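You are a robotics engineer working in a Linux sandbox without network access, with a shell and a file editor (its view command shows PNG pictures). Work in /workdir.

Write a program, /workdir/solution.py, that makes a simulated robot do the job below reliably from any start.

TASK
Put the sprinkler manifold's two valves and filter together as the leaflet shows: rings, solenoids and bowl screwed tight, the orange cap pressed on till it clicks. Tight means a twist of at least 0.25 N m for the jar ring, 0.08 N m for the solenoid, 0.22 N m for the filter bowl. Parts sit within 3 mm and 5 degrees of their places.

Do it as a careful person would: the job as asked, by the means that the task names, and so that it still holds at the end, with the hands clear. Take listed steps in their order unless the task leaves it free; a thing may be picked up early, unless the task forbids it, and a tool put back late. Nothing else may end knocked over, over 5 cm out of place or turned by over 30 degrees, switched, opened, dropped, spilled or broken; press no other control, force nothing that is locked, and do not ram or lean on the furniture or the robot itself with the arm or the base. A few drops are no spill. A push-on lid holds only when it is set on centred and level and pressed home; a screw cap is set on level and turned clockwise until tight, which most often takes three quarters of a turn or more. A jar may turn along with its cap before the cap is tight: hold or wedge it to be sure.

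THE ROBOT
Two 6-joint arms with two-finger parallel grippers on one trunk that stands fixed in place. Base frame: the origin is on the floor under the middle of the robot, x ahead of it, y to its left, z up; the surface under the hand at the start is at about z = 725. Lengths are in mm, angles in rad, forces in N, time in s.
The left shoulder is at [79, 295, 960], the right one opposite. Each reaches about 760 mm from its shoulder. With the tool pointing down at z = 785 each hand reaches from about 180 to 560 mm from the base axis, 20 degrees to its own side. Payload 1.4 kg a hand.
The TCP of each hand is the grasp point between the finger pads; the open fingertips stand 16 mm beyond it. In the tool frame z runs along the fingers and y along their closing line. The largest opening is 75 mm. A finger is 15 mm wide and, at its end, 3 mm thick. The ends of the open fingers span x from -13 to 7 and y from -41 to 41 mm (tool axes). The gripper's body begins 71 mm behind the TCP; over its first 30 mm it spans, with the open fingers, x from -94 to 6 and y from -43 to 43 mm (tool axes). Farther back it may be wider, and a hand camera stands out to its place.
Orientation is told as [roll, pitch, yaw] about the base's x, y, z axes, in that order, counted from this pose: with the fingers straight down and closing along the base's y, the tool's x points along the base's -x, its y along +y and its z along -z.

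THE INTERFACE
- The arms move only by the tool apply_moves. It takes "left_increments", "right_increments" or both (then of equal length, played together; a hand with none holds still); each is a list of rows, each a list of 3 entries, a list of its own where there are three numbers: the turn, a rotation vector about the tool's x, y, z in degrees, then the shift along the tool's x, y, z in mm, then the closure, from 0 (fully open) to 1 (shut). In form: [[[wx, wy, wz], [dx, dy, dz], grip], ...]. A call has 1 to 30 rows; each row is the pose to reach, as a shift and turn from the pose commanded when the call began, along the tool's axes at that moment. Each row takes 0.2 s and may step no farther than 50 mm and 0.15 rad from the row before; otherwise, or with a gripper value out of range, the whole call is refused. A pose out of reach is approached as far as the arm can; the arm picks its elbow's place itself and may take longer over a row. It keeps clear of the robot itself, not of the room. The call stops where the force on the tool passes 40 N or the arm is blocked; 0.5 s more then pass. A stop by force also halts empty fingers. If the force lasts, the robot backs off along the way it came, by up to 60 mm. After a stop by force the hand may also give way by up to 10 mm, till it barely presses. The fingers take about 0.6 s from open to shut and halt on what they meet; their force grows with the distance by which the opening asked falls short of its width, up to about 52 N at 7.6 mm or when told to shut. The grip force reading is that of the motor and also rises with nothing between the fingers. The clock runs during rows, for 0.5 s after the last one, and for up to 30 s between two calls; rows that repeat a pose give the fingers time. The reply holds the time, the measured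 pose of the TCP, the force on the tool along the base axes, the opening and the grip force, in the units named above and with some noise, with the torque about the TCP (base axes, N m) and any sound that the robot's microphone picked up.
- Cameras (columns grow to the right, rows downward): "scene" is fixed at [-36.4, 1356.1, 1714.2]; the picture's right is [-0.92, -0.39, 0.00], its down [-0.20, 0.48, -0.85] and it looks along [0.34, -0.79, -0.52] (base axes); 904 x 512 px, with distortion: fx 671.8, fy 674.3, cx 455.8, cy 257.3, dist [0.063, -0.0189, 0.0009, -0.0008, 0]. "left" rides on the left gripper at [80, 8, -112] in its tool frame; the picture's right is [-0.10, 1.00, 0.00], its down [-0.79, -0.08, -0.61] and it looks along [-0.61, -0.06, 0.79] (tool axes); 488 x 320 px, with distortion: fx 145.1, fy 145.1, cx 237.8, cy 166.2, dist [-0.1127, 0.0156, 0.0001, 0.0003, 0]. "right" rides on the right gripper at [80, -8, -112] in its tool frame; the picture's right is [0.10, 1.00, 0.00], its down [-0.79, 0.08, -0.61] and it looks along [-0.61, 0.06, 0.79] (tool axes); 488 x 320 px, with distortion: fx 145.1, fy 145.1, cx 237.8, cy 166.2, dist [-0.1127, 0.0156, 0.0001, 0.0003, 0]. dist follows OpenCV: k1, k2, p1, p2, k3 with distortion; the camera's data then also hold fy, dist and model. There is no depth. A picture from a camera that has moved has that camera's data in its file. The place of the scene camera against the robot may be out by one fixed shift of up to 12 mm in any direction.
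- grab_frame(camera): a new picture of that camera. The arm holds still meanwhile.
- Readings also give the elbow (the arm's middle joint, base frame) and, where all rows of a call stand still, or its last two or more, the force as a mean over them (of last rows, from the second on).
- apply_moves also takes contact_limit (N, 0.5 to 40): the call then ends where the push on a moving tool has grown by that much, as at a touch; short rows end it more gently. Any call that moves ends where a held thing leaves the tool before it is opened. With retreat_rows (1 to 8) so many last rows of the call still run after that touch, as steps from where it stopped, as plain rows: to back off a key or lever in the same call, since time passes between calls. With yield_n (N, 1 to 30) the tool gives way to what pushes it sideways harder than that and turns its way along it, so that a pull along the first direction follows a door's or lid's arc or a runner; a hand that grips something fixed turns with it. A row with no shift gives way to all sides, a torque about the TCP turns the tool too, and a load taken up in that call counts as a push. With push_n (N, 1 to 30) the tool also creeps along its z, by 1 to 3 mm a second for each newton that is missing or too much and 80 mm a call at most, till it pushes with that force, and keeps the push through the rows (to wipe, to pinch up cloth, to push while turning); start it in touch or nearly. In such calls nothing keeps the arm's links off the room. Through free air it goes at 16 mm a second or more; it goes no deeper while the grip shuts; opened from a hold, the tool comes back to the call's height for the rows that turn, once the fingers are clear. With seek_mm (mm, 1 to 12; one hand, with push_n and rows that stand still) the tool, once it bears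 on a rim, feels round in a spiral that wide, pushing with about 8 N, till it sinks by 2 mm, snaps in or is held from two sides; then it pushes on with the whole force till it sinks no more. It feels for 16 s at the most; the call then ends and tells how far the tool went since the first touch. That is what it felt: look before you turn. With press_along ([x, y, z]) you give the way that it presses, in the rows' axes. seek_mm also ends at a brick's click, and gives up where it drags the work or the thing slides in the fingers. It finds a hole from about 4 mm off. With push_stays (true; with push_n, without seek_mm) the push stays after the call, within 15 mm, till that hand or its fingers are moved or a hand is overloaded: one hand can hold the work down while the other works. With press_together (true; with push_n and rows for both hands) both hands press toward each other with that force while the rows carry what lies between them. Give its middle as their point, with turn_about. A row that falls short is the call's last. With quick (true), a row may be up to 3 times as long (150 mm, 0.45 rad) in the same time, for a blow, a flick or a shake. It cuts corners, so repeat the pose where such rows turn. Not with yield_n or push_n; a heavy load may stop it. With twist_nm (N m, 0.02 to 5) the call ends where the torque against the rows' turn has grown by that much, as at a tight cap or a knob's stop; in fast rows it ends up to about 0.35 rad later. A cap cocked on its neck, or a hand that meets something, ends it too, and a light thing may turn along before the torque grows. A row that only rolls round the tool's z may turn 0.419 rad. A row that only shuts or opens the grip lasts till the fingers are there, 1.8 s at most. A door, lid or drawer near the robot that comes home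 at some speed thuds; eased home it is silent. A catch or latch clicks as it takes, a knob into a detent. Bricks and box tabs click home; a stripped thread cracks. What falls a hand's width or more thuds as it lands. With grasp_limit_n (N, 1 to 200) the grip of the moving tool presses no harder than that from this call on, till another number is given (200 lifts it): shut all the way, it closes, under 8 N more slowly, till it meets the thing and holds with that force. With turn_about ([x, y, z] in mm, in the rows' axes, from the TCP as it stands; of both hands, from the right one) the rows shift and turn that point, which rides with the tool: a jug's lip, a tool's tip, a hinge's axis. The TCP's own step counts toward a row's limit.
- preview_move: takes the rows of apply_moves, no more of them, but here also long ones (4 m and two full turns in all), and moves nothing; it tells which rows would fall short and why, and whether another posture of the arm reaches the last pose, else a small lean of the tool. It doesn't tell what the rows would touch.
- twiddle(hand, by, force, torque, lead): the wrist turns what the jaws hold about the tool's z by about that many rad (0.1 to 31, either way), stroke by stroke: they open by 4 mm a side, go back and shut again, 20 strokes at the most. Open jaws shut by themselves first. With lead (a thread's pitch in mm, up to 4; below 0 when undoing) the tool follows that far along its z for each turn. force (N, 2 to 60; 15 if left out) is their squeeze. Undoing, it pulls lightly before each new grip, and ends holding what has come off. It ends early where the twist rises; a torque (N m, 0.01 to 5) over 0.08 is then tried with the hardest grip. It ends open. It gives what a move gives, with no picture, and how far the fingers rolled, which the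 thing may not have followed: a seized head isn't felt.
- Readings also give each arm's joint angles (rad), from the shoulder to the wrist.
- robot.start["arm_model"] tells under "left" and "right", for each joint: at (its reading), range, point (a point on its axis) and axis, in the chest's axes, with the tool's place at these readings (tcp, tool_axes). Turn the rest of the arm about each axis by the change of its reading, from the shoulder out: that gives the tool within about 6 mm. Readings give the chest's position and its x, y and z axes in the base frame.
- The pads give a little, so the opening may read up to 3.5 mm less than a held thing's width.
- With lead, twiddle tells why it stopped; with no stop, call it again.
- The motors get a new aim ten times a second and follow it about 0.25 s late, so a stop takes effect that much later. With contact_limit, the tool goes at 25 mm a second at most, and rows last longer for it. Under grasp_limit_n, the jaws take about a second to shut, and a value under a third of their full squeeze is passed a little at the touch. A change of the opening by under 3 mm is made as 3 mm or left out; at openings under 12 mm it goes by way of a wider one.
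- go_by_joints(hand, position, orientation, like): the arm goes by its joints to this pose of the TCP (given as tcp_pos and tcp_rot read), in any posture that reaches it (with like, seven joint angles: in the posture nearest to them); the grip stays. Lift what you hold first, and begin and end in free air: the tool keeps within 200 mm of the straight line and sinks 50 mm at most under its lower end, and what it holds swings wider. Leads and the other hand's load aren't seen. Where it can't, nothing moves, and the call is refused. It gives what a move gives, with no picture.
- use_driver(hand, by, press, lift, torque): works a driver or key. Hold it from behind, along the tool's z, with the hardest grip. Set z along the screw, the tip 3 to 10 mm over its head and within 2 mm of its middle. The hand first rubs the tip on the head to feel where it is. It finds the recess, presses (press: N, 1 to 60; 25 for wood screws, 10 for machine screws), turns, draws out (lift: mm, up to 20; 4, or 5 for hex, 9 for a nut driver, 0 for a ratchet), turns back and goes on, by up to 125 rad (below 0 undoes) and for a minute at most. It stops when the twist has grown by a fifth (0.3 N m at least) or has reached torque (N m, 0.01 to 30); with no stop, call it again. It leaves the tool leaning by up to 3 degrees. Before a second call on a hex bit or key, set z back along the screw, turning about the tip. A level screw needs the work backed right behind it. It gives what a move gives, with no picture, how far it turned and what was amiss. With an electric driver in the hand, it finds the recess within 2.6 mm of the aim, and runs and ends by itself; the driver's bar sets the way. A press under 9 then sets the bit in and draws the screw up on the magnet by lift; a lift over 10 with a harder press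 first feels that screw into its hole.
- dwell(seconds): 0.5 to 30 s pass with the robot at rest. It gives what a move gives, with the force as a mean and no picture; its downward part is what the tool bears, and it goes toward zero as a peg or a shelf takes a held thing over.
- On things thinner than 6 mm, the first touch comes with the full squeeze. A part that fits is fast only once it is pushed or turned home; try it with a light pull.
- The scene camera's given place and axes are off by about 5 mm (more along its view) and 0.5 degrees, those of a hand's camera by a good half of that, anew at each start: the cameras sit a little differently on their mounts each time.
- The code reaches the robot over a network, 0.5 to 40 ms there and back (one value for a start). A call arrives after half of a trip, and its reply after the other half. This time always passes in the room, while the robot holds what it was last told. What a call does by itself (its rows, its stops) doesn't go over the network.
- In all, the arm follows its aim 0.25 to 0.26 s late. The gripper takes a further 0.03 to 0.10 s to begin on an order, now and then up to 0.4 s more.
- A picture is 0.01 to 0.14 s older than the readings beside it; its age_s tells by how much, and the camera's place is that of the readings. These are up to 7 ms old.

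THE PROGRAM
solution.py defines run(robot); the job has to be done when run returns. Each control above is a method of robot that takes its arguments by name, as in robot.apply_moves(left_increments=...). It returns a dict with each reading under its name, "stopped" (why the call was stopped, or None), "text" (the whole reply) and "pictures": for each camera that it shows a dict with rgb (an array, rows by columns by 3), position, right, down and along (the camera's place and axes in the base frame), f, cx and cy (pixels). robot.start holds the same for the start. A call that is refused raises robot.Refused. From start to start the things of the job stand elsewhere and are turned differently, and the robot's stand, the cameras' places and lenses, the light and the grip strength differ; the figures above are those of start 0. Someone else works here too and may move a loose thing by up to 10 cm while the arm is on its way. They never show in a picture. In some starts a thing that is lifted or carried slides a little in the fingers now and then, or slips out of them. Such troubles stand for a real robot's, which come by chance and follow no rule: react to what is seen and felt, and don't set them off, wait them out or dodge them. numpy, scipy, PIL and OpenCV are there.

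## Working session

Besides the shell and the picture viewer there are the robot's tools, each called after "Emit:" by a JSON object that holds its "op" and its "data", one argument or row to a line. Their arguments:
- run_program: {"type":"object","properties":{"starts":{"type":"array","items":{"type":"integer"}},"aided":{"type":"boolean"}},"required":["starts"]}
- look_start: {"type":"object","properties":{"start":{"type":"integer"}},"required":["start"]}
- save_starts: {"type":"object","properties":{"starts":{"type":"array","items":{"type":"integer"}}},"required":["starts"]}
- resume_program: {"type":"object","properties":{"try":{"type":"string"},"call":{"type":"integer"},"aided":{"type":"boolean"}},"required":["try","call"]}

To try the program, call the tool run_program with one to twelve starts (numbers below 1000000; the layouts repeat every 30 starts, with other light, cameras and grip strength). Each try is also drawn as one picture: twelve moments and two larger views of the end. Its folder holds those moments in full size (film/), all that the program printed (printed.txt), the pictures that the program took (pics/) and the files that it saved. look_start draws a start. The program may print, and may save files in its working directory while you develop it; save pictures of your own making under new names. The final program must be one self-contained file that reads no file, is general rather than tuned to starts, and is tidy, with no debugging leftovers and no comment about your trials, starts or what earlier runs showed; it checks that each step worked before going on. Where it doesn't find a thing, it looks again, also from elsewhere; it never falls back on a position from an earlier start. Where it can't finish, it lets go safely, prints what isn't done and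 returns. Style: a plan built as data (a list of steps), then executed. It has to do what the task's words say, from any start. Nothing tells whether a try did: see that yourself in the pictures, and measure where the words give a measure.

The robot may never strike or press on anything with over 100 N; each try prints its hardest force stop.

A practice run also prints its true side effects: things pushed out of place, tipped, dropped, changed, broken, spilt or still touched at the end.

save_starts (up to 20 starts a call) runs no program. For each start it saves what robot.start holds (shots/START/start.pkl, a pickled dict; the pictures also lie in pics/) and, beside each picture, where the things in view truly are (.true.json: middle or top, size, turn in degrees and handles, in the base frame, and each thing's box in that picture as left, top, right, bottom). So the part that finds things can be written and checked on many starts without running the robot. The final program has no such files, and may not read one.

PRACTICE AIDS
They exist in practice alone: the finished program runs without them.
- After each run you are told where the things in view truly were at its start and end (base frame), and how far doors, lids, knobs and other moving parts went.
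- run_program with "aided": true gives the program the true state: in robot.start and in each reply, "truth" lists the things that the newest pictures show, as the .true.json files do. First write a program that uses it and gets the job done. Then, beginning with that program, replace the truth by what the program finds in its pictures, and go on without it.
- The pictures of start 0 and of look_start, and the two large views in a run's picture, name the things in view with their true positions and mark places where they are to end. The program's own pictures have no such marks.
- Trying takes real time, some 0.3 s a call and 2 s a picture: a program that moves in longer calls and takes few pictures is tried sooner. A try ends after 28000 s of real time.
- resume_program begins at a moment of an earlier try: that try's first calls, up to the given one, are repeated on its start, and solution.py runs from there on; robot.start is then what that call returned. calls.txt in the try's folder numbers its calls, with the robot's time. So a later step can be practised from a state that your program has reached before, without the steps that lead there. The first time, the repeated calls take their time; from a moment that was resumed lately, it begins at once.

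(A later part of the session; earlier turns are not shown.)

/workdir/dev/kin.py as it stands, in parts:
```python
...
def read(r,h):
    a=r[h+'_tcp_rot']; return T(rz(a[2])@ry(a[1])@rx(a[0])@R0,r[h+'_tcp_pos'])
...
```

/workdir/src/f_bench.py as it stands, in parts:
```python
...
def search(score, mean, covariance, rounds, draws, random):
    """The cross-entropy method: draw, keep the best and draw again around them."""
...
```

```bash
cd /workdir/runs; python - <<'EOF'
import re
s=open('011_start0/trace.txt').read().splitlines()
for l in s:
    if re.search('look|miss|fingers|refit',l): continue
    l=re.sub(r' +',' ',l).replace('[ ','[').replace(' None []','').replace("'foot_top_z'",'')
    n=int(l.split()[0]) if l.split() and l.split()[0].isdigit() else 999
    if n>66: print(l[:190])
EOF
```

```text
71 shut 58.1 58.8 24.9
77 hover rel [-1.5 -1.14 64.18 1.81 -0.22] lag [1.12 -0.27 -1.12] F [-6.9 3.4 0.4] M [0.03 0.1 -0.05] w 58.1 []
77 TRUTH jar ring [629.0, 49.0, 847.0] tilt 1 yaw 159.0 est [629.01 49. 846.93] {: [837.0, 857.0]}
84 entry rel [1.02 0.68 23.72 -3.61 -0.41] lag [0.72 0.03 -0.39] F [-5. 2.8 0.8] M [-0.02 0.02 -0.03] w 58.1 []
85 entry rel [0.17 0.13 24.37 -0.31 -0.31] lag [0.39 -0.36 -0.62] F [-10.8 4.8 1.5] M [0.02 -0.07 0.01] w 58.1 []
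86 down 22.3 rel [1.18 0.64 22.55 -0.31 -0.31] lag [-0.36 -0.62 -1.38] F [-7.2 4.4 0.4] M [0.04 -0.04 -0.02] w 58.1 []
87 down 14.2 rel [-0.18 0.91 13.36 0.05 -0.51] lag [0.86 -0.82 -0.33] F [-6.8 3.7 1.5] M [0.05 0.03 0.01] w 58.1 []
88 down 6.1 rel [0.61 0.73 8.39 -0.24 -0.34] lag [0.19 -0.69 -3.42] F [-6.9 4.2 5.9] M [-0.15 -0.03 -0.03] w 58.1 []
89 down -2.0 rel [0.91 1.51 6.6 -0.29 -0.51] lag [-0.1 -1.38 -9.72] F [-2.5 -0.1 15.2] M [-0.29 0.04 -0.06] w 58.1 []
91 seen rel [1.06 1.67 7.88 -0.09 0.18] lag [-0.1 -1.38 -9.72] F [-2.5 -0.1 15.2] M [-0.29 0.04 -0.06] w 58.1 []
91 TRUTH jar ring [631.0, 50.0, 795.0] tilt 0 yaw 160.0 est [631.3 51.89 790.64] {: [786.0, 804.0]}
93 first rel [1.63 0.45 9.65 -0.22 0.5 ] lag [0.01 0.38 -0.6 -0.87 -0.79 -4.65] F [2.6 -1.4 7.1] M [0.09 0.13 0.13] Mz 0.13 w 58.1
94 first rel [1.44 0.04 10.1 0.06 0.42] lag [0.02 0.25 -0.55 -0.67 -0.52 -3.29] F [-5.8 3.3 2.5] M [0.01 0.07 0.12] Mz 0.13 w 58.1
98 TRUTH jar ring [631.0, 50.0, 794.0] tilt 0 yaw 121.0 est [630.82 49.62 793.63] {: [785.0, 803.0]}
98 AT [0.35 -0.5 47.88] [0.12 -0. ]
98 stroke 2.86 100.0 60.0 [5.2 3. 0.72]
99 CHECKPOINT screwjar ring 99
102 shut rel [0.19 -0.07 10.88 -0. -0. ] lag [0.06 0. -0.02 0.07 -0.47 0.07] F [-6. 4.4 0.5] M [-0.09 -0.13 0.04] Mz -0.01 w 58.4
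103 turn -25 rel [1.11 0.32 11.19 -0.77 -0.06] lag [0. 0.74 -0.85 -1.21 -0.83 -2.22] F [5.8 -4.1 -0.1] M [0.01 0.09 0.12] Mz 0.15 w 58.4
104 turn -50 rel [1.1 0.53 10.07 -0.21 0.09] lag [0.12 0.16 -0.77 -1.28 -0.93 -1.12] F [-4.9 1.8 3.8] M [-0.12 -0.31 0.14] Mz 0.15 w 58.4
105 turn -75 rel [0.25 -0.1 10.09 -0.03 0.02] lag [0.04 -0.02 -0.63 -0.51 -0.16 -1.14] F [-11.4 3.1 4.5] M [-0.04 -0.16 0.09] Mz 0.13 w 58.4
106 turn -100 rel [0.53 0.9 9.99 0.03 -0.08] lag [-0.09 -0.08 -0.49 -0.84 -0.97 -1.03] F [-12.1 2.8 2. ] M [-0.09 -0.1 0.07] Mz 0.16 w 58.4
109 TRUTH jar ring [631.0, 49.0, 794.0] tilt 0 yaw 21.0 est [630.98 49.54 792.61] {: [785.0, 803.0]}
109 AT [0.52 -0.57 46.86] [-0.23 0.37]
113 shut rel [0.24 -0.13 9.86 0. -0. ] lag [0.19 -0.2 0.19 -0.36 -0.03 1.07] F [-0.1 0.6 0.3] M [-0.01 -0.09 0.04] Mz 0.04 w 57.7
114 turn -25 rel [1.23 -0.24 10.31 -1.05 0.05] lag [0.14 0.79 -0.29 -1.51 0.25 -1.35] F [7.9 -4.3 -0.2] M [0.07 0.17 0.07] Mz 0.1 w 57.7
115 turn -50 rel [1.66 0.25 9.89 -0.62 0.29] lag [0.26 0.35 -0.52 -1.79 -0.07 -0.95] F [0.3 -1.6 0.4] M [0. -0.23 0.08] Mz 0.09 w 57.7
116 turn -75 rel [0.24 0.67 9.86 -0.37 0.41] lag [0.26 0.13 -0.67 -0.22 -0.41 -0.93] F [-4.8 1.2 1.2] M [0.04 0.01 0.05] Mz 0.08 w 57.7
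117 turn -100 rel [-0.12 0.82 9.64 -0.04 0.1 ] lag [-0.14 -0.11 -0.4 0.35 -0.59 -0.71] F [-10.8 1.8 1.3] M [-0.09 -0.16 0.13] Mz 0.21 w 57.7
120 TRUTH jar ring [630.0, 50.0, 793.0] tilt 0 yaw -80.0 est [630.84 49.38 792.77] {: [784.0, 802.0]}
120 AT [0.35 -0.69 47.02] [-0.5 0.52]
124 shut rel [0.31 -0.19 10.02 -0. 0. ] lag [0.21 -0.36 0.12 0.42 0.56 1.51] F [-7.7 5.8 -0.6] M [-0.17 -0.23 -0.02] Mz -0.1 w 58.4
125 turn -25 rel [2.06 0.48 10.77 -0.81 0.06] lag [0.1 0.39 -0.5 -1.29 -0.3 -1.22] F [8.7 -6.2 -0.1] M [0.1 0.06 0.08] Mz 0.12 w 58.4
126 turn -50 rel [2.39 0.3 10.38 -0.59 0.31] lag [0.17 0.2 -0.51 -1.5 -0.38 -0.85] F [2.3 -2.6 0.5] M [0.11 0. 0.12] Mz 0.13 w 58.4
127 turn -75 rel [1.18 0.06 10.07 -0.04 0.28] lag [-0.02 -0.25 -0.29 -0.25 -0.47 -0.55] F [-10.6 3.5 3.4] M [-0.02 -0.19 0.12] Mz 0.17 w 58.4
128 turn -100 rel [0.52 -0.2 10.12 0.12 0.11] lag [-0.29 -0.26 -0.21 0.27 -0.49 -0.59] F [-11.4 2.6 2.4] M [-0.03 -0.23 0.1 ] Mz 0.19 w 58.4
131 TRUTH jar ring [630.0, 50.0, 792.0] tilt 0 yaw -180.0 est [630.43 49.3 791.87] {: [783.0, 801.0]}
131 AT [-0.08 -0.89 46.12] [-0.45 1.3 ]
135 shut rel [0.32 -0.19 9.12 -0. 0. ] lag [0.18 0.19 0.28 -0.69 -0.16 -0.51] F [6.8 -6.5 0.4] M [0.06 0.13 -0.03] Mz 0.04 w 58.1
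136 turn -25 rel [1.67 0.3 9.6 -0.77 0.01] lag [0.25 0.87 -0.71 -2.17 -0.31 -2.96] F [5.1 -4.5 -0.9] M [0.07 0. 0.09] Mz 0.12 w 58.1
137 turn -50 rel [1.18 0.13 9.45 -0.33 0.04] lag [0.3 0.32 -0.95 -1.48 0.13 -2.84] F [4. -1.6 -0.8] M [-0.06 -0.05 0.16] Mz 0.15 w 58.1
138 turn -75 rel [0.03 -0.16 8.84 -0.2 0.2 ] lag [0.43 0.08 -0.38 -0.08 0.61 -2.23] F [-11.8 2.8 4.3] M [-0.05 -0.14 0.1 ] Mz 0.16 w 58.1
139 turn -100 rel [-0.8 -0.26 8.93 0.01 0.05] lag [0.2 -0.21 0.16 1.07 0.78 -2.31] F [-13.7 3.2 3.7] M [-0.03 -0.3 0.09] Mz 0.18 w 58.1
142 TRUTH jar ring [630.0, 50.0, 791.0] tilt 0 yaw 79.0 est [629.98 49.19 790.8 ] {: [782.0, 800.0]}
142 AT [-0.45 -1.04 45.05] [-0.93 1.38]
145 shut rel [0.32 -0.16 8.05 -0. 0. ] lag [0.04 0.05 0.09 0.06 0.13 -0.15] F [-5.3 4.7 0.1] M [-0.09 -0.19 -0.02] Mz -0.07 w 58.4
146 turn -25 rel [2.03 0.74 8.97 -0.78 0.01] lag [0.07 0.81 -0.74 -1.73 -0.78 -3.05] F [8.4 -4.4 -1.6] M [0.13 0.19 0.09] Mz 0.12 w 58.4
147 turn -50 rel [2.29 0.16 8.34 -0.43 0.15] lag [0.22 0.42 -0.74 -1.9 -0.23 -2.42] F [-2.3 1.6 0.5] M [-0.14 -0.22 0.12] Mz 0.12 w 58.4
148 turn -75 rel [0.73 -0.47 8.08 -0.09 0.26] lag [0.31 0.07 -0.64 -0.29 0.32 -2.18] F [-7.2 1.4 1.5] M [-0.09 -0.06 0.08] Mz 0.11 w 58.4
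149 turn -100 rel [0.04 -0.39 7.89 0.23 0.1 ] lag [0.13 -0.28 0.08 0.42 0.16 -1.99] F [-12. 1.2 3. ] M [0. -0.17 0.08] Mz 0.16 w 58.4
152 TRUTH jar ring [630.0, 50.0, 790.0] tilt 0 yaw -21.0 est [629.98 49.34 789.94] {: [781.0, 799.0]}
152 AT [-0.39 -0.85 44.2 ] [-1.35 1.01]
156 shut rel [0.31 -0.15 7.2 -0. 0. ] lag [0.35 -0. 0.06 -0.39 0.35 -1.02] F [-5. 3.1 0.1] M [-0.08 -0.01 -0.02] Mz -0.06 w 58.4
157 turn -25 rel [2.27 0.97 7.5 -1.07 -0.08] lag [0.24 0.92 -0.99 -2.31 -0.59 -3.29] F [5.1 -3.4 -0.4] M [-0.06 0. 0.11] Mz 0.13 w 58.4
158 turn -50 rel [2.12 0.27 6.69 -0.73 0.13] lag [0.36 0.47 -0.64 -1.88 0.14 -2.49] F [-7.9 2. 3.2] M [-0.11 -0.21 0.19] Mz 0.21 w 58.4
159 turn -75 rel [1.02 0.1 7.12 -0.68 0.45] lag [0.54 0.34 -0.45 -0.56 0.27 -2.93] F [-8.9 3.6 3.2] M [-0.07 -0.06 0.09] Mz 0.13 w 58.4
160 turn -100 rel [0.01 -0.15 6.73 -0.12 0.33] lag [0.27 -0.22 -0.13 0.69 0.36 -2.55] F [-14. 2.3 4.5] M [0.07 -0.27 0.1 ] Mz 0.2 w 58.4
163 TRUTH jar ring [630.0, 50.0, 789.0] tilt 0 yaw -122.0 est [630.42 49.32 789.29] {: [780.0, 798.0]}
163 AT [-0. -0.88 43.55] [-0.98 1.26]
167 shut rel [0.31 -0.17 6.55 -0. 0. ] lag [0.14 -0.19 0.12 0.2 0.62 2.16] F [0.1 1.1 0. ] M [-0.06 -0.17 -0.01] Mz -0.02 w 58.4
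168 turn -25 rel [2.04 0.66 6.65 -0.72 -0.08] lag [-0.02 0.49 -0.4 -1.36 -0.34 0.08] F [7.3 -4.6 0.8] M [0.05 0.09 0.09] Mz 0.12 w 58.4
169 turn -50 rel [2.06 0.15 7.1 -0.65 0.22] lag [0.17 0.42 -0.33 -1.22 -0.04 -0.38] F [7.3 -4.7 0. ] M [0.07 0.11 0.12] Mz 0.13 w 58.4
170 turn -75 rel [1.43 0.56 6.34 -0.04 0.17] lag [0.03 -0.14 -0.96 -0.49 -0.73 0.36] F [-8.9 1.4 2. ] M [-0.05 -0.08 0.12] Mz 0.17 w 58.4
171 turn -100 rel [0.51 0.1 5.96 0.27 -0.17] lag [-0.38 -0.38 -0.13 0.4 -0.6 0.74] F [-12.8 1. 2.5] M [0.01 -0.18 0.1 ] Mz 0.2 w 58.4
174 TRUTH jar ring [630.0, 50.0, 789.0] tilt 0 yaw 138.0 est [630.41 49.31 789.29] {: [780.0, 798.0]}
176 TRUTH jar ring [630.0, 50.0, 789.0] tilt 0 yaw 138.0 est [630.32 49.34 788.66] {: [780.0, 798.0]}
176 RESULT jar ring [-0.13 -0.89 42.91] [-1. 1.1]
176 CHECKPOINT jar ring 176
176 plan plunger 1.77 [('right', 55, 25.9, [-0.0, 0.0, 1.0, 612.6, 56.1, 814.0])]
181 shut 6.6 8 36.7
187 hover rel [1.22 -0.51 25. 0.87 0.03] lag [-1.22 0.31 -1.24] F [-7.5 -5.1 -0.3] M [0.02 -0.02 -0.03] w 6.6 []
187 TRUTH plunger [634.0, 49.0, 857.0] tilt 1 yaw -110.0 est [632.05 49.61 854. ] {: [842.0, 872.0]}
193 entry rel [0.35 -0.38 9.31 0.46 0.07] lag [0.24 0.57 -0.88] F [-0.9 -0.4 0.3] M [0. 0.04 -0.01] w 6.6 []
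198 entry rel [0.41 0.18 10.43 -0.16 0.13] lag [0.59 0.16 -1.4 ] F [-0.8 0.3 1.1] M [0.02 0.04 -0.03] w 6.6 []
199 down 6.0 rel [-0.52 0.06 6.19 -0.16 0.13] lag [1.4 0.16 -0.86] F [-3.6 -3.1 3.8] M [-0.08 0.07 0.03] w 6.6 []
200 down 2.7 rel [0.39 -0.07 2.91 -0.17 0.13] lag [0.51 0.28 -0.92] F [-3. -1.6 2.3] M [-0.03 0.09 -0.01] w 6.6 []
201 down -0.7 rel [1.38 0.94 1.41 -0.56 -0.09] lag [-0.27 -0.61 -2.65] F [4.1 3.8 2.8] M [-0.06 0.09 -0.01] w 6.6 []
202 down -4.0 rel [1.23 0.51 0.4 -0.46 -0.03] lag [-0.17 -0.2 -5.01] F [-6.4 -3.2 6.5] M [-0.09 0.15 -0.01] w 6.6 []
204 seen rel [1.52 0.53 0.4 -0.47 -0.09] lag [-0.17 -0.2 -5.01] F [-6.4 -3.2 6.5] M [-0.09 0.15 -0.01] w 6.6 []
204 TRUTH plunger [632.0, 52.0, 832.0] tilt 2 yaw -110.0 est [632. 50.63 829.4 ] {: [817.0, 847.0]}
209 TRUTH plunger [628.0, 45.0, 829.0] tilt 33 yaw -116.0 est [632.61 53.17 829.38] {: [814.0, 844.0]}
209 RESULT plunger [1.94 3.08 77.39] [0.36 -0.26]
210 CHECKPOINT plunger 210
210 plan solenoid 0.47 [('left', 70, 19.7, [-0.0, 0.0, 1.0, 612.6, 56.2, 820.5])]
216 shut 24.8 25.1 26.7
223 hover rel [0.11 0.4 33.63 -0.14 -1.1 ] lag [1.48 -0.02 0.87] F [-5.9 4.2 1.7] M [0.02 0.07 -0.05] w 24.8 []
223 TRUTH solenoid [630.0, 50.0, 881.0] tilt 1 yaw -149.0 est [630.5 50.1 877.13] {: [854.0, 908.0]}
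230 entry rel [1.5 0.22 13.33 -0.55 0.35] lag [-0.46 -0.42 -4.5 ] F [-1. 1.5 3.4] M [0.06 0.09 -0.08] w 24.8 []
235 entry rel [-0.34 -0.09 12.37 0.04 -0.12] lag [-2.4 -1.21 -7.29] F [0.7 1. 4.2] M [0.03 0.08 -0.04] w 24.8 []
236 down 8.5 rel [1.05 0.49 11.03 -0.51 -0.09] lag [-3.69 -1.66 -9.32] F [-1.1 1.6 4.1] M [0.03 0.05 -0.05] w 24.8 []
237 down 5.0 rel [2.32 1.16 9.47 -0.95 0.18] lag [-4.8 -2.37 -11.16] F [0.5 0.6 4.1] M [0.04 0.04 -0.03] w 24.8 []
238 down 1.5 rel [3.27 2.4 7.03 -1.34 0.09] lag [-5.62 -3.46 -12.11] F [-4.5 6.4 5.1] M [-0.01 -0.03 0.01] w 24.8 []
239 down -2.0 rel [3.6 2.52 5.23 -1.41 0.13] lag [-5.9 -3.54 -13.75] F [-0.2 0.6 5.1] M [-0.01 0.02 -0.01] w 24.8 []
241 seen rel [4. 2.84 5.32 -1.12 -0.12] lag [-5.9 -3.54 -13.75] F [-0.2 0.6 5.1] M [-0.01 0.02 -0.01] w 24.8 []
241 TRUTH solenoid [633.0, 54.0, 855.0] tilt 0 yaw -147.0 est [634. 52.99 848.82] {: [827.0, 882.0]}
243 first rel [4.83 1.8 6.52 -1.45 -0.16] lag [0.66 2.79 -1.32 -8.68 -2.15 -11.45] F [8. -3.8 -0.3] M [0.05 0.02 0.07] Mz 0.1 w 24.8
244 first rel [5.22 1.37 6.66 -1.3 -0.58] lag [0.56 2.28 -1.37 -8.49 -0.25 -10.03] F [6.3 -3.2 -0.2] M [-0.01 -0.02 0.05] Mz 0.04 w 24.8
248 TRUTH solenoid [636.0, 55.0, 854.0] tilt 0 yaw 172.0 est [636.57 54.41 850.44] {: [827.0, 881.0]}
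248 AT [6.55 4.41 90.45] [-0.98 -0.35]
248 stroke 2.36 120.0 80.0 [6.1 5.12 18.25]
249 CHECKPOINT screwsolenoid 249
252 shut rel [-0.06 -0.03 6.95 -0. 0. ] lag [0.01 0.01 0.05 0.13 0.29 -0.91] F [-5.8 4.1 0.4] M [-0.05 -0.03 0.01] Mz -0.05 w 25.5
253 turn -30 rel [2.77 -0.48 7.79 -1.35 1.37] lag [0.99 1.13 -0.57 -2.51 0.31 -4.96] F [4. -3.4 -0.6] M [0.07 0.04 0. ] Mz 0.02 w 25.5
254 turn -60 rel [2.59 -0.79 8.3 -1.37 1.33] lag [0.89 1.39 -0.55 -2.67 0.36 -5.48] F [6.2 -3.3 0.7] M [-0.09 -0.05 0.07] Mz 0.07 w 25.5
255 turn -90 rel [1.13 -1.74 7.29 -0.52 0.66] lag [0.27 0.79 -0.16 -1.48 1.08 -4.51] F [-5.6 1.5 2.4] M [-0.01 -0.03 0.06] Mz 0.08 w 25.5
256 turn -120 rel [0.3 -2.3 7.27 -0.32 0.55] lag [0.34 0.74 0.02 -0.96 1.76 -4.43] F [-10.7 0.7 4.1] M [-0.03 -0.04 0.06] Mz 0.12 w 25.5
259 TRUTH solenoid [650.0, 7.0, 783.0] tilt 69 yaw -27.0 est [636.68 54.29 849.1 ] {: [757.0, 808.0]}
259 AT [6.65 4.19 89.11] [-0.87 -0.11]
263 shut rel [-0.09 -0.02 5.61 -0. 0. ] lag [-0.08 -0.07 0.03 -0.33 -0.53 -1.41] F [-1. 0. 0.6] M [-0.01 0.03 -0.01] Mz -0.01 w 0.0
264 turn -30 rel [0.92 -1.77 5.07 -1.08 0.68] lag [0.58 1.07 -0.24 -1.7 1.54 -2.92] F [5.7 -3.9 -2.6] M [0.05 0.02 0.05] Mz 0.09 w 0.0
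265 turn -60 rel [1.17 -1.43 4.71 -0.7 1.01] lag [0.91 0.75 -0.45 -2.03 1.51 -2.57] F [4.2 -1.9 -2.8] M [-0.01 0.02 0.06] Mz 0.06 w 0.0
266 turn -90 rel [0.35 0.47 3.85 -0.19 0.22] lag [0.15 0.31 -0.36 -1.18 -0.18 -1.74] F [-5.8 1.7 3. ] M [0. 0. 0.04] Mz 0.07 w 0.0
267 turn -120 rel [-0.16 0.44 3.17 0.05 0.11] lag [0.08 0.09 -0.06 -0.41 0.08 -1. ] F [-10.9 2.7 3.3] M [0.02 -0.05 0.04] Mz 0.12 w 0.0
270 TRUTH solenoid [650.0, 7.0, 783.0] tilt 69 yaw -27.0 est [637.14 54.41 848.69] {: [757.0, 808.0]}
270 AT [6.83 4.18 88.69] [-0.13 0.23]
274 shut rel [-0.11 -0.02 5.19 -0. 0. ] lag [0.1 0.14 0.05 -0.32 0.69 -1.33] F [-0.8 1.3 1.2] M [-0.02 0.02 -0.02] Mz -0.03 w 0.0
275 turn -30 rel [0.44 0.18 1.89 -0.4 0.38] lag [0.54 0.49 -0.14 -0.56 0.57 -0.1 ] F [5.7 -3.7 -3.2] M [0. 0.09 0.04] Mz 0.07 w 0.0
276 turn -60 rel [0.43 -0.69 2.4 -0.2 0.36] lag [0.53 0.21 -0.13 -0.21 1.27 -0.62] F [1.2 -0.6 -4.1] M [-0.06 -0.08 -0.03] Mz -0.03 w 0.0
277 turn -90 rel [1. 0.17 4.1 -0.37 0.12] lag [0.27 0.3 -0.25 -0.63 0.1 -2.31] F [-6.7 1.3 2.7] M [-0.02 -0.03 0.06] Mz 0.1 w 0.0
278 turn -120 rel [1.29 -0.62 3.73 -0.4 -0.11] lag [-0.03 0.28 -0.23 -0.87 0.53 -1.89] F [-10.2 0.7 1.7] M [0.01 -0.03 0.08] Mz 0.15 w 0.0
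281 TRUTH solenoid [650.0, 7.0, 783.0] tilt 69 yaw -27.0 est [637.6 54.52 848.96] {: [757.0, 808.0]}
281 AT [7.24 4.26 88.96] [-0.06 0.28]
285 shut rel [-0.09 -0.01 5.46 -0. 0. ] lag [-0.19 0.08 -0.47 -0.94 -0.31 -2.68] F [-6.1 6.2 2.5] M [0.06 -0.02 0.04] Mz -0.02 w 0.0
286 turn -30 rel [-1.58 0.43 -0.4 0.35 0.14] lag [0.01 -0.17 -0.19 0.47 -0.24 1.11] F [6.5 -5.7 -3.7] M [0. 0.08 0.02] Mz 0.07 w 0.0
287 turn -60 rel [-1.13 0.62 -0.58 0.22 0.24] lag [0.21 0.01 0.12 0.2 -0.01 1.26] F [-1.6 0.5 -0.9] M [0. -0.08 0.07] Mz 0.07 w 0.0
288 turn -90 rel [-0.01 0.92 3.17 -0.21 0.23] lag [0.31 0.43 -0.53 -0.6 -0.04 -2.47] F [-5.9 1.7 2.1] M [-0.02 -0.08 0.05] Mz 0.08 w 0.0
289 turn -120 rel [0.42 0.74 2.4 -0.26 0.08] lag [0.24 0.42 -0.15 -0.52 0.2 -1.64] F [-10.3 1.1 2.4] M [-0.01 -0.06 0.09] Mz 0.17 w 0.0
292 TRUTH solenoid [650.0, 7.0, 783.0] tilt 69 yaw -27.0 est [637.24 54.69 850.56] {: [757.0, 808.0]}
292 AT [6.76 4.57 90.56] [0.23 -0.04]
295 shut rel [-0.09 -0.02 7.06 -0. 0. ] lag [0.07 0.25 -0.16 -0.61 0.05 -1.19] F [-1.2 2.3 2.3] M [-0.04 0.02 0. ] Mz -0.02 w 0.0
296 turn -30 rel [-1.04 0.67 0.85 0.37 -0.28] lag [-0.11 -0.17 -0.46 0.4 -0.39 2.95] F [2.4 -2.3 1.3] M [0.03 0.05 0.06] Mz 0.08 w 0.0
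297 turn -60 rel [-0.89 0.67 2.14 0.37 0.03] lag [0.27 -0.27 -0.16 0.43 -0.2 1.63] F [4.4 -2.6 -4.5] M [0.04 0. 0.03] Mz 0.04 w 0.0
298 turn -90 rel [-0.04 0.47 5.81 -0.08 0.07] lag [0.32 0.05 -0.42 -0.2 0.07 -2.03] F [-5.6 2.1 2.9] M [0. 0. 0.08] Mz 0.1 w 0.0
299 turn -120 rel [0.52 0.92 5.54 -0.32 -0.12] lag [0.06 0.18 -0.08 -0.49 -0.46 -1.7 ] F [-10.4 0.9 2.6] M [0.07 0.02 0.06] Mz 0.14 w 0.0
302 TRUTH solenoid [650.0, 7.0, 783.0] tilt 69 yaw -27.0 est [637.62 54.52 849.78] {: [757.0, 808.0]}
302 AT [7.09 4.38 89.78] [0.29 0.05]
305 shut rel [-0.06 -0.03 6.28 -0. 0. ] lag [-0.32 0.09 -0.07 0.82 -1.54 2.04] F [6.2 -5.2 -2.3] M [0.01 0.01 0.01] Mz 0.07 w 0.0
306 turn -30 rel [-0.96 -0.73 3.33 0.56 0.22] lag [-0.02 -0.31 -0.31 0.84 -1.03 2.92] F [4.4 -2.3 -0.4] M [0.01 0.12 0.04] Mz 0.06 w 0.0
307 turn -60 rel [-1.75 -1.12 4.5 0.57 0.23] lag [0.14 -0.22 -0.45 0.73 -0.43 1.74] F [2.8 -1.3 -1.4] M [0. 0.11 0.11] Mz 0.11 w 0.0
308 turn -90 rel [-1.6 -2.07 8.32 0.01 0.14] lag [0.23 0.35 -0. -0.16 1.18 -2.08] F [-3.8 0.2 -0.5] M [-0.08 -0.03 -0.01] Mz 0.01 w 0.0
309 turn -120 rel [-1.9 0.19 7.33 0.25 -0.18] lag [0.05 0.02 -0.32 -0.06 -0.23 -1.03] F [-9.3 0.2 1.6] M [-0.01 0. 0.05] Mz 0.12 w 0.0
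312 TRUTH solenoid [650.0, 7.0, 783.0] tilt 69 yaw -27.0 est [637.46 54.48 849.24] {: [757.0, 808.0]}
312 AT [6.87 4.33 89.24] [0.38 0.1 ]
316 shut rel [-0.03 -0.04 5.74 0. 0. ] lag [0.17 0.26 -0.3 -0.44 -0.07 -1.42] F [-2.5 1.9 0.6] M [0.01 0.03 0. ] Mz -0.02 w 0.0
317 turn -30 rel [-0.74 0.99 0.2 0.41 -0.14] lag [0.13 -0.25 -0.24 0.22 -0.91 2.05] F [6.3 -4. -4. ] M [0.06 0.06 0. ] Mz 0.03 w 0.0
318 turn -60 rel [-0.67 0.83 0.47 0.05 -0.16] lag [0.15 -0.03 -0.35 0.22 -0.6 1.75] F [1.6 -1. -1.2] M [0. -0.02 0.07] Mz 0.07 w 0.0
319 turn -90 rel [0.84 1.5 4.41 -0.48 0.01] lag [0.28 0.36 -0.54 -1.2 -1.14 -2.18] F [-7.6 0.5 4. ] M [0.01 0.01 0.09] Mz 0.15 w 0.0
320 turn -120 rel [-0.09 0.21 3.94 -0.2 -0.09] lag [0.05 -0.03 -0.33 -0. 0.14 -1.64] F [-10.8 1. 3.2] M [0.08 -0.05 0.04] Mz 0.12 w 0.0
323 TRUTH solenoid [650.0, 7.0, 783.0] tilt 69 yaw -27.0 est [637.48 54.5 849.24] {: [757.0, 808.0]}
325 TRUTH solenoid [650.0, 7.0, 783.0] tilt 69 yaw -27.0 est [636.65 54.4 849.38] {: [757.0, 808.0]}
325 RESULT solenoid [5.76 4.13 89.39] [1.13 0.32]
325 CHECKPOINT solenoid 325
325 wall 833 robot 816 cpu 18
```

```bash
cd /workdir/runs; cat > ../dev/tr.py <<'EOF'
import re,sys
f=sys.argv[1];lo,hi=int(sys.argv[2]),int(sys.argv[3]);skip=sys.argv[4] if len(sys.argv)>4 else 'look|miss|fingers|refit'
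import glob
f=glob.glob(f'/workdir/runs/{f.split("_")[0].zfill(3)}_start{f.split("_")[1]}/trace.txt')[0];n=0
for l in open(f).read().splitlines():
    if l.split() and l.split()[0].isdigit(): n=int(l.split()[0])
    if re.search(skip,l) or not lo<=n<=hi: continue
    l=re.sub(r' +',' ',l).replace('[ ','[').replace(' ]',']').replace(' None []','').replace(' []','').replace("'foot_top_z': ",'').replace('.0,',',').replace('.0]',']')
    l=re.sub(r'(-?\d+\.\d)\d(?=[ \]])',lambda m:m.group(1) if 'M [' not in l[:m.start()] and 'refit' not in l and 'look' not in l else m.group(0),l)
    print(l[:200])
EOF
python ../dev/tr.py 11_30 33 99 'look|miss'; echo; python ../dev/tr.py 11_90 33 99 'look'; echo;  python ../dev/tr.py 11_60 33 999 'look|miss|refit|turn -[257]|shut rel|hover|entry| down [0-9]| AT '
```

```text
34 refit gasket 6 [0.07 0.43 -0. 0.01 -0.01 0.07] 0.38
39 shut 48.6 50.2 5.7
40 refit gasket 1 [-0.06 0.04 0. 0.56 0.7 0.36] 0.31
41 stopped right stopped in row 5 (right hand): the held thing left the tool; the commanded pose is now the measured one
44 refit gasket 1 [0.05 -0.44 -0. -0.11 -0.01 -0.31] 0.0
45 down rel [0.7 -1.1 0.6 0.0 0.1] lag [-1.2 1.0 -3.8] F [-15.5 -8.9 22.7] M [0.01 -0.1 -0.06] w 0.0
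49 refit gasket 1 [0.02 -0.28 0. 0.36 -0.06 0.05] 0.0
49 TRUTH gasket [582, -162, 747] tilt 0 yaw -89.0 est [421.0 -86.1 727.5] {[745, 749]}
51 refit gasket 2 [0.04 -0.26 0. 0.62 0.02 0.05] 0.0
51 TRUTH gasket [582, -162, 747] tilt 0 yaw -89.0 est [421.7 -86.1 727.6] {[745, 749]}
51 plan gasket 3.9 [('left', 45, 5.2, [-0, 0, 1, 632.5, 150, 774])]
54 refit gasket 3 [0. -0. 0. 0.11 -0.01 0.01] 0.0
56 shut 0.0 50.2 28.1
56 Traceback (most recent call last):
 File "solution.py", line 12, in run
 part,leg,w,goal=bring(R,b,k,port,sweep=4*sc)
 ~~~~~^^^^^^^^^^^^^^^^^^^^^^^
 File "/workdir/dev/exp.py", line 30, in bring
 S.take(b,part,leg)
 ~~~~~~^^^^^^^^^^^^
 File "/workdir/src/i_skills.py", line 52, in take

56 wall 103 robot 95 cpu 8

34 refit filter screen 6 [-0.17 -0.44 -0. 0.02 -0.02 0.16] 0.29
35 miss [-0.3 -0.5 -0.0 1.2 -0.2 0.4]
36 miss [0.1 0.1 -0.1 0.2 -0.4 0.4]
37 shut 0.0 25.3 11.2
37 Traceback (most recent call last):
 File "solution.py", line 12, in run
 part,leg,w,goal=bring(R,b,k,port,sweep=4*sc)
 ~~~~~^^^^^^^^^^^^^^^^^^^^^^^
 File "/workdir/dev/exp.py", line 30, in bring
 S.take(b,part,leg)
 ~~~~~~^^^^^^^^^^^^
 File "/workdir/src/i_skills.py", line 52, in take
 raise Trouble(f"the fingers missed the {part.kind.name}")
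sol.Trouble: the fingers missed the filter screen

37 wall 64 robot 58 cpu 6

37 shut 16.3 19.2 6.5
43 TRUTH diaphragm [629, 52, 811] tilt 1 yaw -170.0 est [629.6 53.5 809.3] {[797, 825]}
58 down -0.3 rel [0.3 -0.3 4.1 -0.0 -0.1] lag [0.6 -0.7 -4.] F [-1.6 1.2 4.2] M [0. 0.01 -0.03] w 16.3
59 down -4.0 rel [0.6 -0.3 0.8 -0.0 -0.1] lag [0.2 -0.7 -4.3] F [5.3 -1.4 7.7] M [0.04 0.09 0.03] w 16.3
61 seen rel [1.3 -1.3 1.4 -0.5 1.4] lag [0.2 -0.7 -4.3] F [5.3 -1.4 7.7] M [0.04 0.09 0.03] w 16.3
61 TRUTH diaphragm [631, 48, 789] tilt 8 yaw -170.0 est [631.2 49.0 786.4] {[772, 806]}
66 TRUTH diaphragm [630, 49, 786] tilt 0 yaw -171.0 est [630.7 48.8 784.8] {[773, 799]}
66 RESULT diaphragm [0.3 -1.1 34.8] [-1.0 0.4]
67 CHECKPOINT diaphragm 67
67 plan spring 0.9 [('left', 45, 8.2, [-0, 0, 1, 624.5, 53.7, 791.3])]
72 shut 13.3 13.6 11.2
78 TRUTH spring [630, 49, 819] tilt 1 yaw 40.0 est [630.5 49.7 819.3] {[810, 828]}
92 down -0.4 rel [0.2 0.3 -0.0 -0.1 0.0] lag [0.2 -0.5 -1.4] F [2. 0. 1.3] M [-0.01 0.03 -0.05] w 13.3
93 down -4.0 rel [0.8 0.1 -0.8 -0.2 0.0] lag [-0.3 -0.3 -4.2] F [-3.5 0.8 4.4] M [0.04 0.07 0.] w 13.3
95 seen rel [1.4 0.3 0.0 -0.7 0.1] lag [-0.3 -0.3 -4.2] F [-3.5 0.8 4.4] M [0.04 0.07 0.] w 13.3
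95 TRUTH spring [632, 49, 801] tilt 0 yaw 41.0 est [632.0 50.2 800.3] {[792, 810]}
100 TRUTH spring [632, 49, 801] tilt 0 yaw 41.0 est [632.3 49.0 801.1] {[792, 810]}
100 RESULT spring [1.8 -0.7 55.1] [-0.7 0.3]
101 CHECKPOINT spring 101
101 plan bonnet 0.1 [('left', 55, 15.8, [-0, 0, 1, 624.6, 53.7, 783])]
105 shut 32.3 32.6 24.4
111 TRUTH bonnet [627, 49, 840] tilt 1 yaw -110.0 est [627.2 49.2 840.3] {[817, 864]}
122 down -1.3 rel [0.9 0.5 -0.0 -0.1 0.2] lag [0.4 -0.4 -1.5] F [-2.1 -0.1 3.4] M [0.08 0.06 -0.01] w 32.3
123 down -4.0 rel [0.7 -0. -0.6 -0.3 0.2] lag [0.6 0. -3.6] F [-4.6 1.5 6.2] M [0.16 0.13 0.06] w 32.3
125 seen rel [0.8 0.1 0.2 -0.1 -0.0] lag [0.7 0. -3.6] F [-4.6 1.5 6.2] M [0.16 0.13 0.06] w 32.3
125 TRUTH bonnet [631, 50, 806] tilt 0 yaw -110.0 est [631.4 49.8 806.2] {[783, 830]}
130 TRUTH bonnet [631, 50, 807] tilt 0 yaw -110.0 est [631.1 49.6 806.2] {[783, 830]}
130 RESULT bonnet [0.2 0.1 46.2] [0.4 -0.3]
131 CHECKPOINT bonnet 131
131 plan jar ring 1.6 [('left', 45, 7.7, [-0, 0, 1, 624.6, 53.5, 774])]
135 shut 58.1 58.8 24.5
141 TRUTH jar ring [629, 48, 848] tilt 2 yaw 159.0 est [628.1 48.4 848.4] {[838, 858]}
157 down -2.0 rel [0.9 1.3 8.2 -0.4 -0.3] lag [0.4 -0.8 -11.1] F [-10.1 3.7 15.3] M [-0.31 -0.01 -0.03] w 58.1
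159 seen rel [1.1 1.0 8.0 -0.4 0.2] lag [0.4 -0.8 -11.1] F [-10.1 3.7 15.3] M [-0.31 -0.01 -0.03] w 58.1
159 TRUTH jar ring [631, 49, 795] tilt 0 yaw 162.0 est [631.7 50.7 790.7] {[786, 804]}
161 first rel [1.7 0.6 9.7 -0.3 0.4] lag [-0.0 0.2 -1.0 -0.3 -0.8 -5.8] F [-0.9 0.8 10.1] M [0.01 0.04 0.15] Mz 0.15 w 58.1
162 first rel [1.3 -1. 9.5 0.0 0.5] lag [0.0 0.0 -0.2 -0.0 0.1 -3.9] F [-11.9 3.9 4.9] M [0.06 -0.07 0.11] Mz 0.13 w 58.1
166 TRUTH jar ring [631, 49, 794] tilt 0 yaw 122.0 est [631.7 48.9 793.4] {[785, 803]}
166 stroke 2.8 100.0 60.0 [5.2 3. 0.7]
167 CHECKPOINT screwjar ring 167
174 turn -100 rel [2.0 -0.5 8.8 0.1 0.0] lag [0.3 0.0 -0.4 -1.3 1.1 -3.] F [-1.4 0.2 0.6] M [-0.2 0.02 0.07] Mz 0.08 w 58.5
177 TRUTH jar ring [631, 49, 794] tilt 0 yaw 21.0 est [632.1 48.8 792.9] {[785, 803]}
184 turn -100 rel [1.9 0.0 8.9 0.2 0.1] lag [0.1 -0.4 -1.0 -1.1 0.3 -1.1] F [-7.8 0.4 0.6] M [-0.2 0.2 0.14] Mz 0.2 w 57.8
187 TRUTH jar ring [630, 50, 793] tilt 0 yaw -78.0 est [631.3 48.9 792.2] {[784, 802]}
194 turn -100 rel [1.3 0.2 8.2 -0.3 -0.0] lag [-0.6 0.0 -1.1 -1.2 -0.9 2.9] F [-9.8 0.1 0.] M [-0.05 0.16 0.11] Mz 0.19 w 58.1
197 TRUTH jar ring [630, 51, 792] tilt 0 yaw -176.0 est [631.6 49.0 792.1] {[783, 801]}
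204 turn -100 rel [0.7 0. 7.8 0.3 0.0] lag [-0.1 -0.4 -0.9 -1.1 -0.8 1.7] F [-10.1 -0.1 0.2] M [0.09 0.12 0.11] Mz 0.19 w 58.1
207 TRUTH jar ring [630, 51, 791] tilt 0 yaw 85.0 est [630.9 49.1 790.8] {[782, 800]}
214 turn -100 rel [0.4 0.3 6.3 0.3 -0.0] lag [-0.3 -0.3 -0.8 -1.2 -0.3 1.3] F [-8.3 0.2 0.5] M [-0.22 0.07 0.13] Mz 0.19 w 57.8
217 TRUTH jar ring [629, 51, 790] tilt 0 yaw -13.0 est [630.9 49.1 790.3] {[781, 799]}
224 turn -100 rel [0.6 -0.5 6.3 0.1 0.1] lag [-0.2 -0.1 -1.0 -1.1 -0.2 1.2] F [-8.6 -0.8 -0.3] M [-0.17 0.1 0.12] Mz 0.19 w 58.1
227 TRUTH jar ring [629, 51, 789] tilt 0 yaw -113.0 est [631.0 49.2 789.3] {[780, 798]}
234 turn -100 rel [0.0 0.0 5.1 0.3 -0.0] lag [-0.3 -0.3 -0.9 -1.2 -0.5 1.3] F [4.1 -3.3 -0.6] M [-0.05 0.14 0.11] Mz 0.08 w 57.8
237 TRUTH jar ring [629, 51, 789] tilt 0 yaw 148.0 est [631. 49.2 789.3] {[780, 798]}
239 TRUTH jar ring [629, 51, 789] tilt 0 yaw 148.0 est [630.8 49.5 787.7] {[780, 798]}
239 RESULT jar ring [0.1 -0.0 42.0] [0.2 -0.0]
239 CHECKPOINT jar ring 239
239 plan plunger 1.7 [('right', 55, 25.9, [-0, 0, 1, 624.6, 53.4, 814])]
244 shut 6.5 8 35.1
250 TRUTH plunger [631, 50, 857] tilt 0 yaw -108.0 est [631.8 49.2 856.3] {[842, 872]}
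265 down -0.7 rel [0.7 0.5 0.1 -0.1 -0.1] lag [-0.1 -0.6 -2.1] F [-3.4 -3.1 3.2] M [-0.03 0.08 -0.03] w 6.5
266 down -4.0 rel [1.7 0.8 -0.8 -0.5 -0.3] lag [-0.9 -0.8 -4.4] F [-3.9 -2.1 3.6] M [-0.07 0.03 -0.03] w 6.5
268 seen rel [1.6 0.7 0.1 -0.4 -0.3] lag [-0.9 -0.8 -4.4] F [-3.9 -2.1 3.6] M [-0.07 0.03 -0.03] w 6.5
268 TRUTH plunger [631, 52, 829] tilt 1 yaw -107.0 est [631.9 50.4 829.1] {[814, 844]}
273 TRUTH plunger [630, 51, 829] tilt 0 yaw -107.0 est [630.4 50.1 829.3] {[814, 844]}
273 RESULT plunger [0.5 0.0 77.3] [-0.8 0.2]
274 CHECKPOINT plunger 274
274 plan solenoid 0.3 [('left', 70, 19.7, [-0, 0, 1, 624.1, 53.9, 820.5])]
279 shut 25.1 25.1 25.5
282 stopped left stopped in row 7 (left hand): the held thing left the tool; the commanded pose is now the measured one
282 Traceback (most recent call last):
 File "solution.py", line 12, in run
 part,leg,w,goal=bring(R,b,k,port,sweep=4*sc)
 ~~~~~^^^^^^^^^^^^^^^^^^^^^^^
 File "/workdir/dev/exp.py", line 39, in bring
 b.travel(arm,S.moved(S.tool_for(goal,arm.hold,leg.put),(top+10-z)*S.Z))
 ~~~~~~~~^^^^^^^^^^^^^^^^^^^^^^^^^^^^^^^^^^^^^^^^^^^^^^^^^^^^^^^^^^^^^^^
 File "/workdir/src/f_bench.py", line 204, in travel
 raise Trouble("the arm was stopped on its way")
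sol.Trouble: the arm was stopped on its way

282 wall 744 robot 726 cpu 20
```

```bash
cd /workdir/runs; python ../dev/tr.py 11_120 33 999 'look|miss|turn -[257]|shut rel| down [0-9]| AT '; ls 011_start30 011_start90 011_start120
```

```text
34 refit filter bowl 6 [0.04 0.15 0.16 -0.37 -0.22 0.34] 0.6
38 shut 38.1 37.8 29.5
39 refit filter bowl 1 [-0.41 -1.45 0.25 1.31 0.89 1.65] 0.55
43 refit filter bowl 1 [-0.11 0.19 0. -0.12 -0.39 -1.25] 0.55
44 down rel [-0.5 -0.8 -0.0 0.5 0.3] lag [-0.2 0.4 -2.5] F [-0.7 -2.1 3.7] M [0.13 -0.01 -0.06] w 38.1
48 refit filter bowl 1 [1.03 -0.54 -0.01 -0.3 -1.63 0.06] 0.5
48 TRUTH filter bowl [300, -252, 770] tilt 0 yaw 91.0 est [299.6 -252.2 770.5] {[725, 816]}
50 refit filter bowl 2 [0.3 -0.41 -0.01 0.42 0.39 0.48] 0.46
50 TRUTH filter bowl [300, -252, 770] tilt 0 yaw 91.0 est [300.0 -251.8 770.9] {[725, 816]}
50 plan filter bowl 0.1 [('left', 60, 34.5, [-0, 0, 1, 632.8, 150.2, 777])]
53 refit filter bowl 3 [0.07 0.08 0. -0.07 -0.15 0.57] 0.41
55 shut 38.2 37.8 30.1
56 refit filter bowl 1 [0.91 0.07 0.01 2.31 -0.33 2.34] 0.58
61 refit filter bowl 2 [-0.11 0.15 0. -0.14 0.05 0.81] 0.58
61 hover rel [0.8 0.3 18.4 0.5 -0.2] lag [0.7 -0.4 1.6] F [-3.8 0.4 2.2] M [0.04 0.08 -0.06] w 38.2
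61 TRUTH filter bowl [630, 136, 841] tilt 1 yaw 151.0 est [631.7 136.1 840.9] {[795, 888]}
66 refit filter bowl 2 [-0.13 -0.67 -0. -0.12 -0.02 -0.1] 0.52
66 entry rel [-0.0 0.5 13.5 -0.6 -0.1] lag [1.6 -0.2 1.6] F [-3.6 0.2 1.2] M [0.05 0.06 -0.04] w 38.2
71 entry rel [0.1 -0.4 12.6 -0.2 0.1] lag [2.1 -0.3 1.2] F [-0.3 0.4 2.4] M [0.02 0.04 0.01] w 38.2
75 down -2.0 rel [2.6 1.3 6.3 -0.5 -0.1] lag [-0.0 -1.7 -7.2] F [-12.9 3.1 13.] M [-0.19 0.09 -0.03] w 38.2
77 refit filter bowl 2 [0.13 0.99 0. -0.47 -0.01 -0.14] 0.57
77 seen rel [1.3 0.4 7.6 0.2 -0.2] lag [-0.0 -1.7 -7.2] F [-12.9 3.1 13.] M [-0.19 0.09 -0.03] w 38.2
77 TRUTH filter bowl [631, 136, 831] tilt 0 yaw 153.0 est [632.0 136.2 830.1] {[786, 877]}
79 first rel [2.5 0.4 8.7 0.1 -0.1] lag [0.0 0.4 -0.3 -1.6 -0.7 -3.7] F [-8.4 1.7 4.7] M [-0.02 -0.3 0.1] Mz 0.12 w 38.2
80 first rel [2.1 0.2 8.4 -0.0 -0.1] lag [0.1 0.5 -0.7 -1.8 -1.6 -1.9] F [-7.7 0.4 1.7] M [-0.13 -0.28 0.13] Mz 0.17 w 38.2
84 refit filter bowl 1 [-0.55 -0.27 -0. -1.05 -0.52 -0.49] 0.53
84 TRUTH filter bowl [632, 136, 831] tilt 0 yaw 113.0 est [631.8 135.5 830.4] {[786, 877]}
84 stroke 2.3 100.0 60.0 [5.2 3. 34.5]
85 CHECKPOINT screwfilter bowl 85
92 turn -100 rel [0.6 1.1 7.3 0.1 0.4] lag [0.2 -0.0 -0.6 -0.9 0.0 -2.5] F [-11. 1. 1.6] M [-0.11 0.01 0.1] Mz 0.18 w 37.9
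95 refit filter bowl 1 [0.49 0.34 0. -0.32 0.75 -0.7] 0.65
95 TRUTH filter bowl [632, 136, 830] tilt 0 yaw 14.0 est [631.6 136.1 829.7] {[785, 876]}
102 turn -100 rel [0.7 1.0 6.6 0.1 0.1] lag [0.3 -0.2 -0.4 0.1 -0.5 -2.6] F [-11.2 0.6 3.] M [-0.16 0.03 0.12] Mz 0.21 w 37.4
105 refit filter bowl 1 [-0.08 0.14 0. 0.02 0.13 -0.67] 0.6
105 TRUTH filter bowl [632, 136, 829] tilt 0 yaw -86.0 est [631.7 136.0 829.1] {[784, 875]}
113 turn -100 rel [0.2 1.4 5.9 0.0 0.4] lag [0.1 -0.0 -0.0 0.2 -2.0 -2.1] F [-5.4 2.6 2.2] M [-0.09 -0.13 0.1] Mz 0.14 w 38.1
116 refit filter bowl 1 [-0.02 0.27 0. -0.1 -0.21 -0.84] 0.65
116 TRUTH filter bowl [632, 136, 829] tilt 0 yaw 176.0 est [631.7 135.6 828.2] {[783, 874]}
123 turn -100 rel [1.9 1.0 4.9 0.0 0.2] lag [0.2 -0.3 -0.8 0.7 -1.5 -2.6] F [-10.3 1.7 4.4] M [0.06 0.06 0.14] Mz 0.22 w 38.2
126 refit filter bowl 1 [0.43 -0.45 -0. 0.13 0.16 -0.86] 0.62
126 TRUTH filter bowl [632, 136, 828] tilt 0 yaw 77.0 est [631.9 135.6 827.4] {[782, 873]}
134 turn -100 rel [1.4 1.1 4.5 0.1 0.1] lag [-0.4 -0.3 -0.6 1.5 -3.8 0.5] F [-12. 2.1 1.6] M [-0.21 -0.19 0.14] Mz 0.25 w 37.4
137 refit filter bowl 1 [-0.08 0.54 0.01 -0.04 0. -1.15] 0.61
137 TRUTH filter bowl [632, 136, 827] tilt 0 yaw -23.0 est [631.9 135.5 826.2] {[782, 873]}
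144 turn -100 rel [1.4 1.8 3.4 0.4 -0.1] lag [-0.0 -0.5 -0.5 0.5 -1.8 -2.4] F [-12.5 0.7 2.7] M [-0.17 0.04 0.09] Mz 0.19 w 37.8
147 refit filter bowl 1 [0.32 0.2 -0. -0.03 0.37 -0.66] 0.62
147 TRUTH filter bowl [633, 136, 826] tilt 0 yaw -122.0 est [632.0 135.8 825.5] {[781, 872]}
154 turn -100 rel [1.3 2.3 2.8 0.1 -0.4] lag [0.1 -0.4 -0.7 0.5 -1.5 -2.7] F [-6.3 0.8 1.7] M [-0.22 0.02 0.09] Mz 0.14 w 38.2
157 TRUTH filter bowl [633, 136, 825] tilt 0 yaw 139.0 est [632.0 135.7 825.5] {[780, 871]}
159 refit filter bowl 1 [-0.88 -0.57 0. 0.3 0.79 -0.94] 0.47
159 TRUTH filter bowl [633, 136, 825] tilt 0 yaw 139.0 est [632.4 136.4 824.6] {[780, 871]}
159 RESULT filter bowl [0.5 1.4 42.1] [0.0 0.2]
159 CHECKPOINT filter bowl 159
159 plan orange cap 2.3 [('left', 45, 11.2, [-0, -0, 1, 633.8, 148.8, 856])]
161 refit orange cap 6 [0.22 -0.03 0. 0.15 -0.11 0.29] 0.46
166 shut 23.1 23.6 24.5
167 refit orange cap 1 [0.58 0.1 -0. 1.39 0.67 0.52] 0.3
172 refit orange cap 2 [0.12 0.88 -0. 0.69 0.67 0.44] 0.32
172 hover rel [0.1 -0.3 26.8 0.6 -0.0] lag [-0.2 -0.1 -0.8] F [-9.2 3.7 -1.4] M [-0.03 -0.04 -0.06] w 23.1
172 TRUTH flush cap [633, 136, 890] tilt 1 yaw 99.0 est [632. 134.9 890.3] {[882, 898]}
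177 refit orange cap 2 [-0.35 0.04 -0. 0.23 -0.04 -0.34] 0.32
177 entry rel [1.0 -0.5 14.3 0.0 0.3] lag [0.5 -0.4 -0.6] F [0.6 -0.5 2.] M [0.02 0.09 -0.03] w 23.1
182 entry rel [0.2 0.2 15.3 -0.0 -0.0] lag [0.5 -0.3 -1.9] F [-0.4 0.7 0.9] M [0.02 0.03 0.01] w 23.1
185 down -5.7 rel [5.2 2.2 5.5 -1.8 -0.7] lag [-4. -2. -12.2] F [-8.3 2.2 11.1] M [0.01 0.05 -0.04] w 23.1
186 down -14.0 rel [8.3 3.3 2.6 -2.9 -1.3] lag [-6.6 -2.8 -17.3] F [-7.1 -0.1 13.6] M [-0.01 0.05 0.] w 23.1
188 refit orange cap 2 [-0.13 0.53 0. -0.05 -0.25 -1.] 0.17
188 seen rel [8.1 3.0 1.6 -2.4 -1.1] lag [-6.6 -2.8 -17.3] F [-7.1 -0.1 13.6] M [-0.01 0.05 0.] w 23.1
188 TRUTH flush cap [637, 137, 873] tilt 35 yaw 98.0 est [639.3 138.2 865.0] {[860, 886]}
193 refit orange cap 2 [0.12 -1.53 -0.03 -0.7 -1.77 0.57] 0.18
193 TRUTH flush cap [637, 137, 873] tilt 35 yaw 97.0 est [638.6 136.5 865.6] {[860, 886]}
193 RESULT orange cap [7.6 1.2 121.1] [-3.9 -1.3]
194 CHECKPOINT orange cap 194
194 wall 460 robot 447 cpu 14
011_start120:
calls.txt
ck_filter bowl.pkl
ck_orange cap.pkl
ck_screwfilter bowl.pkl
ck_survey.pkl
end.pkl
film
film.png
marks0.png
marks1.png
pics
printed.txt
solution.py
trace.txt

011_start30:
calls.txt
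ck_survey.pkl
end.pkl
film
film.png
marks0.png
pics
printed.txt
solution.py
trace.txt

011_start90:
calls.txt
ck_survey.pkl
end.pkl
film
film.png
marks0.png
pics
printed.txt
solution.py
trace.txt
```

```bash
cd /workdir/runs; python - <<'EOF'
import cv2,numpy as np
a=cv2.imread('011_start30/marks0.png');b=cv2.imread('011_start90/marks0.png');c=cv2.imread('011_start120/marks0.png')
cv2.imwrite('../tmp/m.png',np.vstack([a[:200],b[:200],c[:600]]))
EOF
```

```text
(no output)
```

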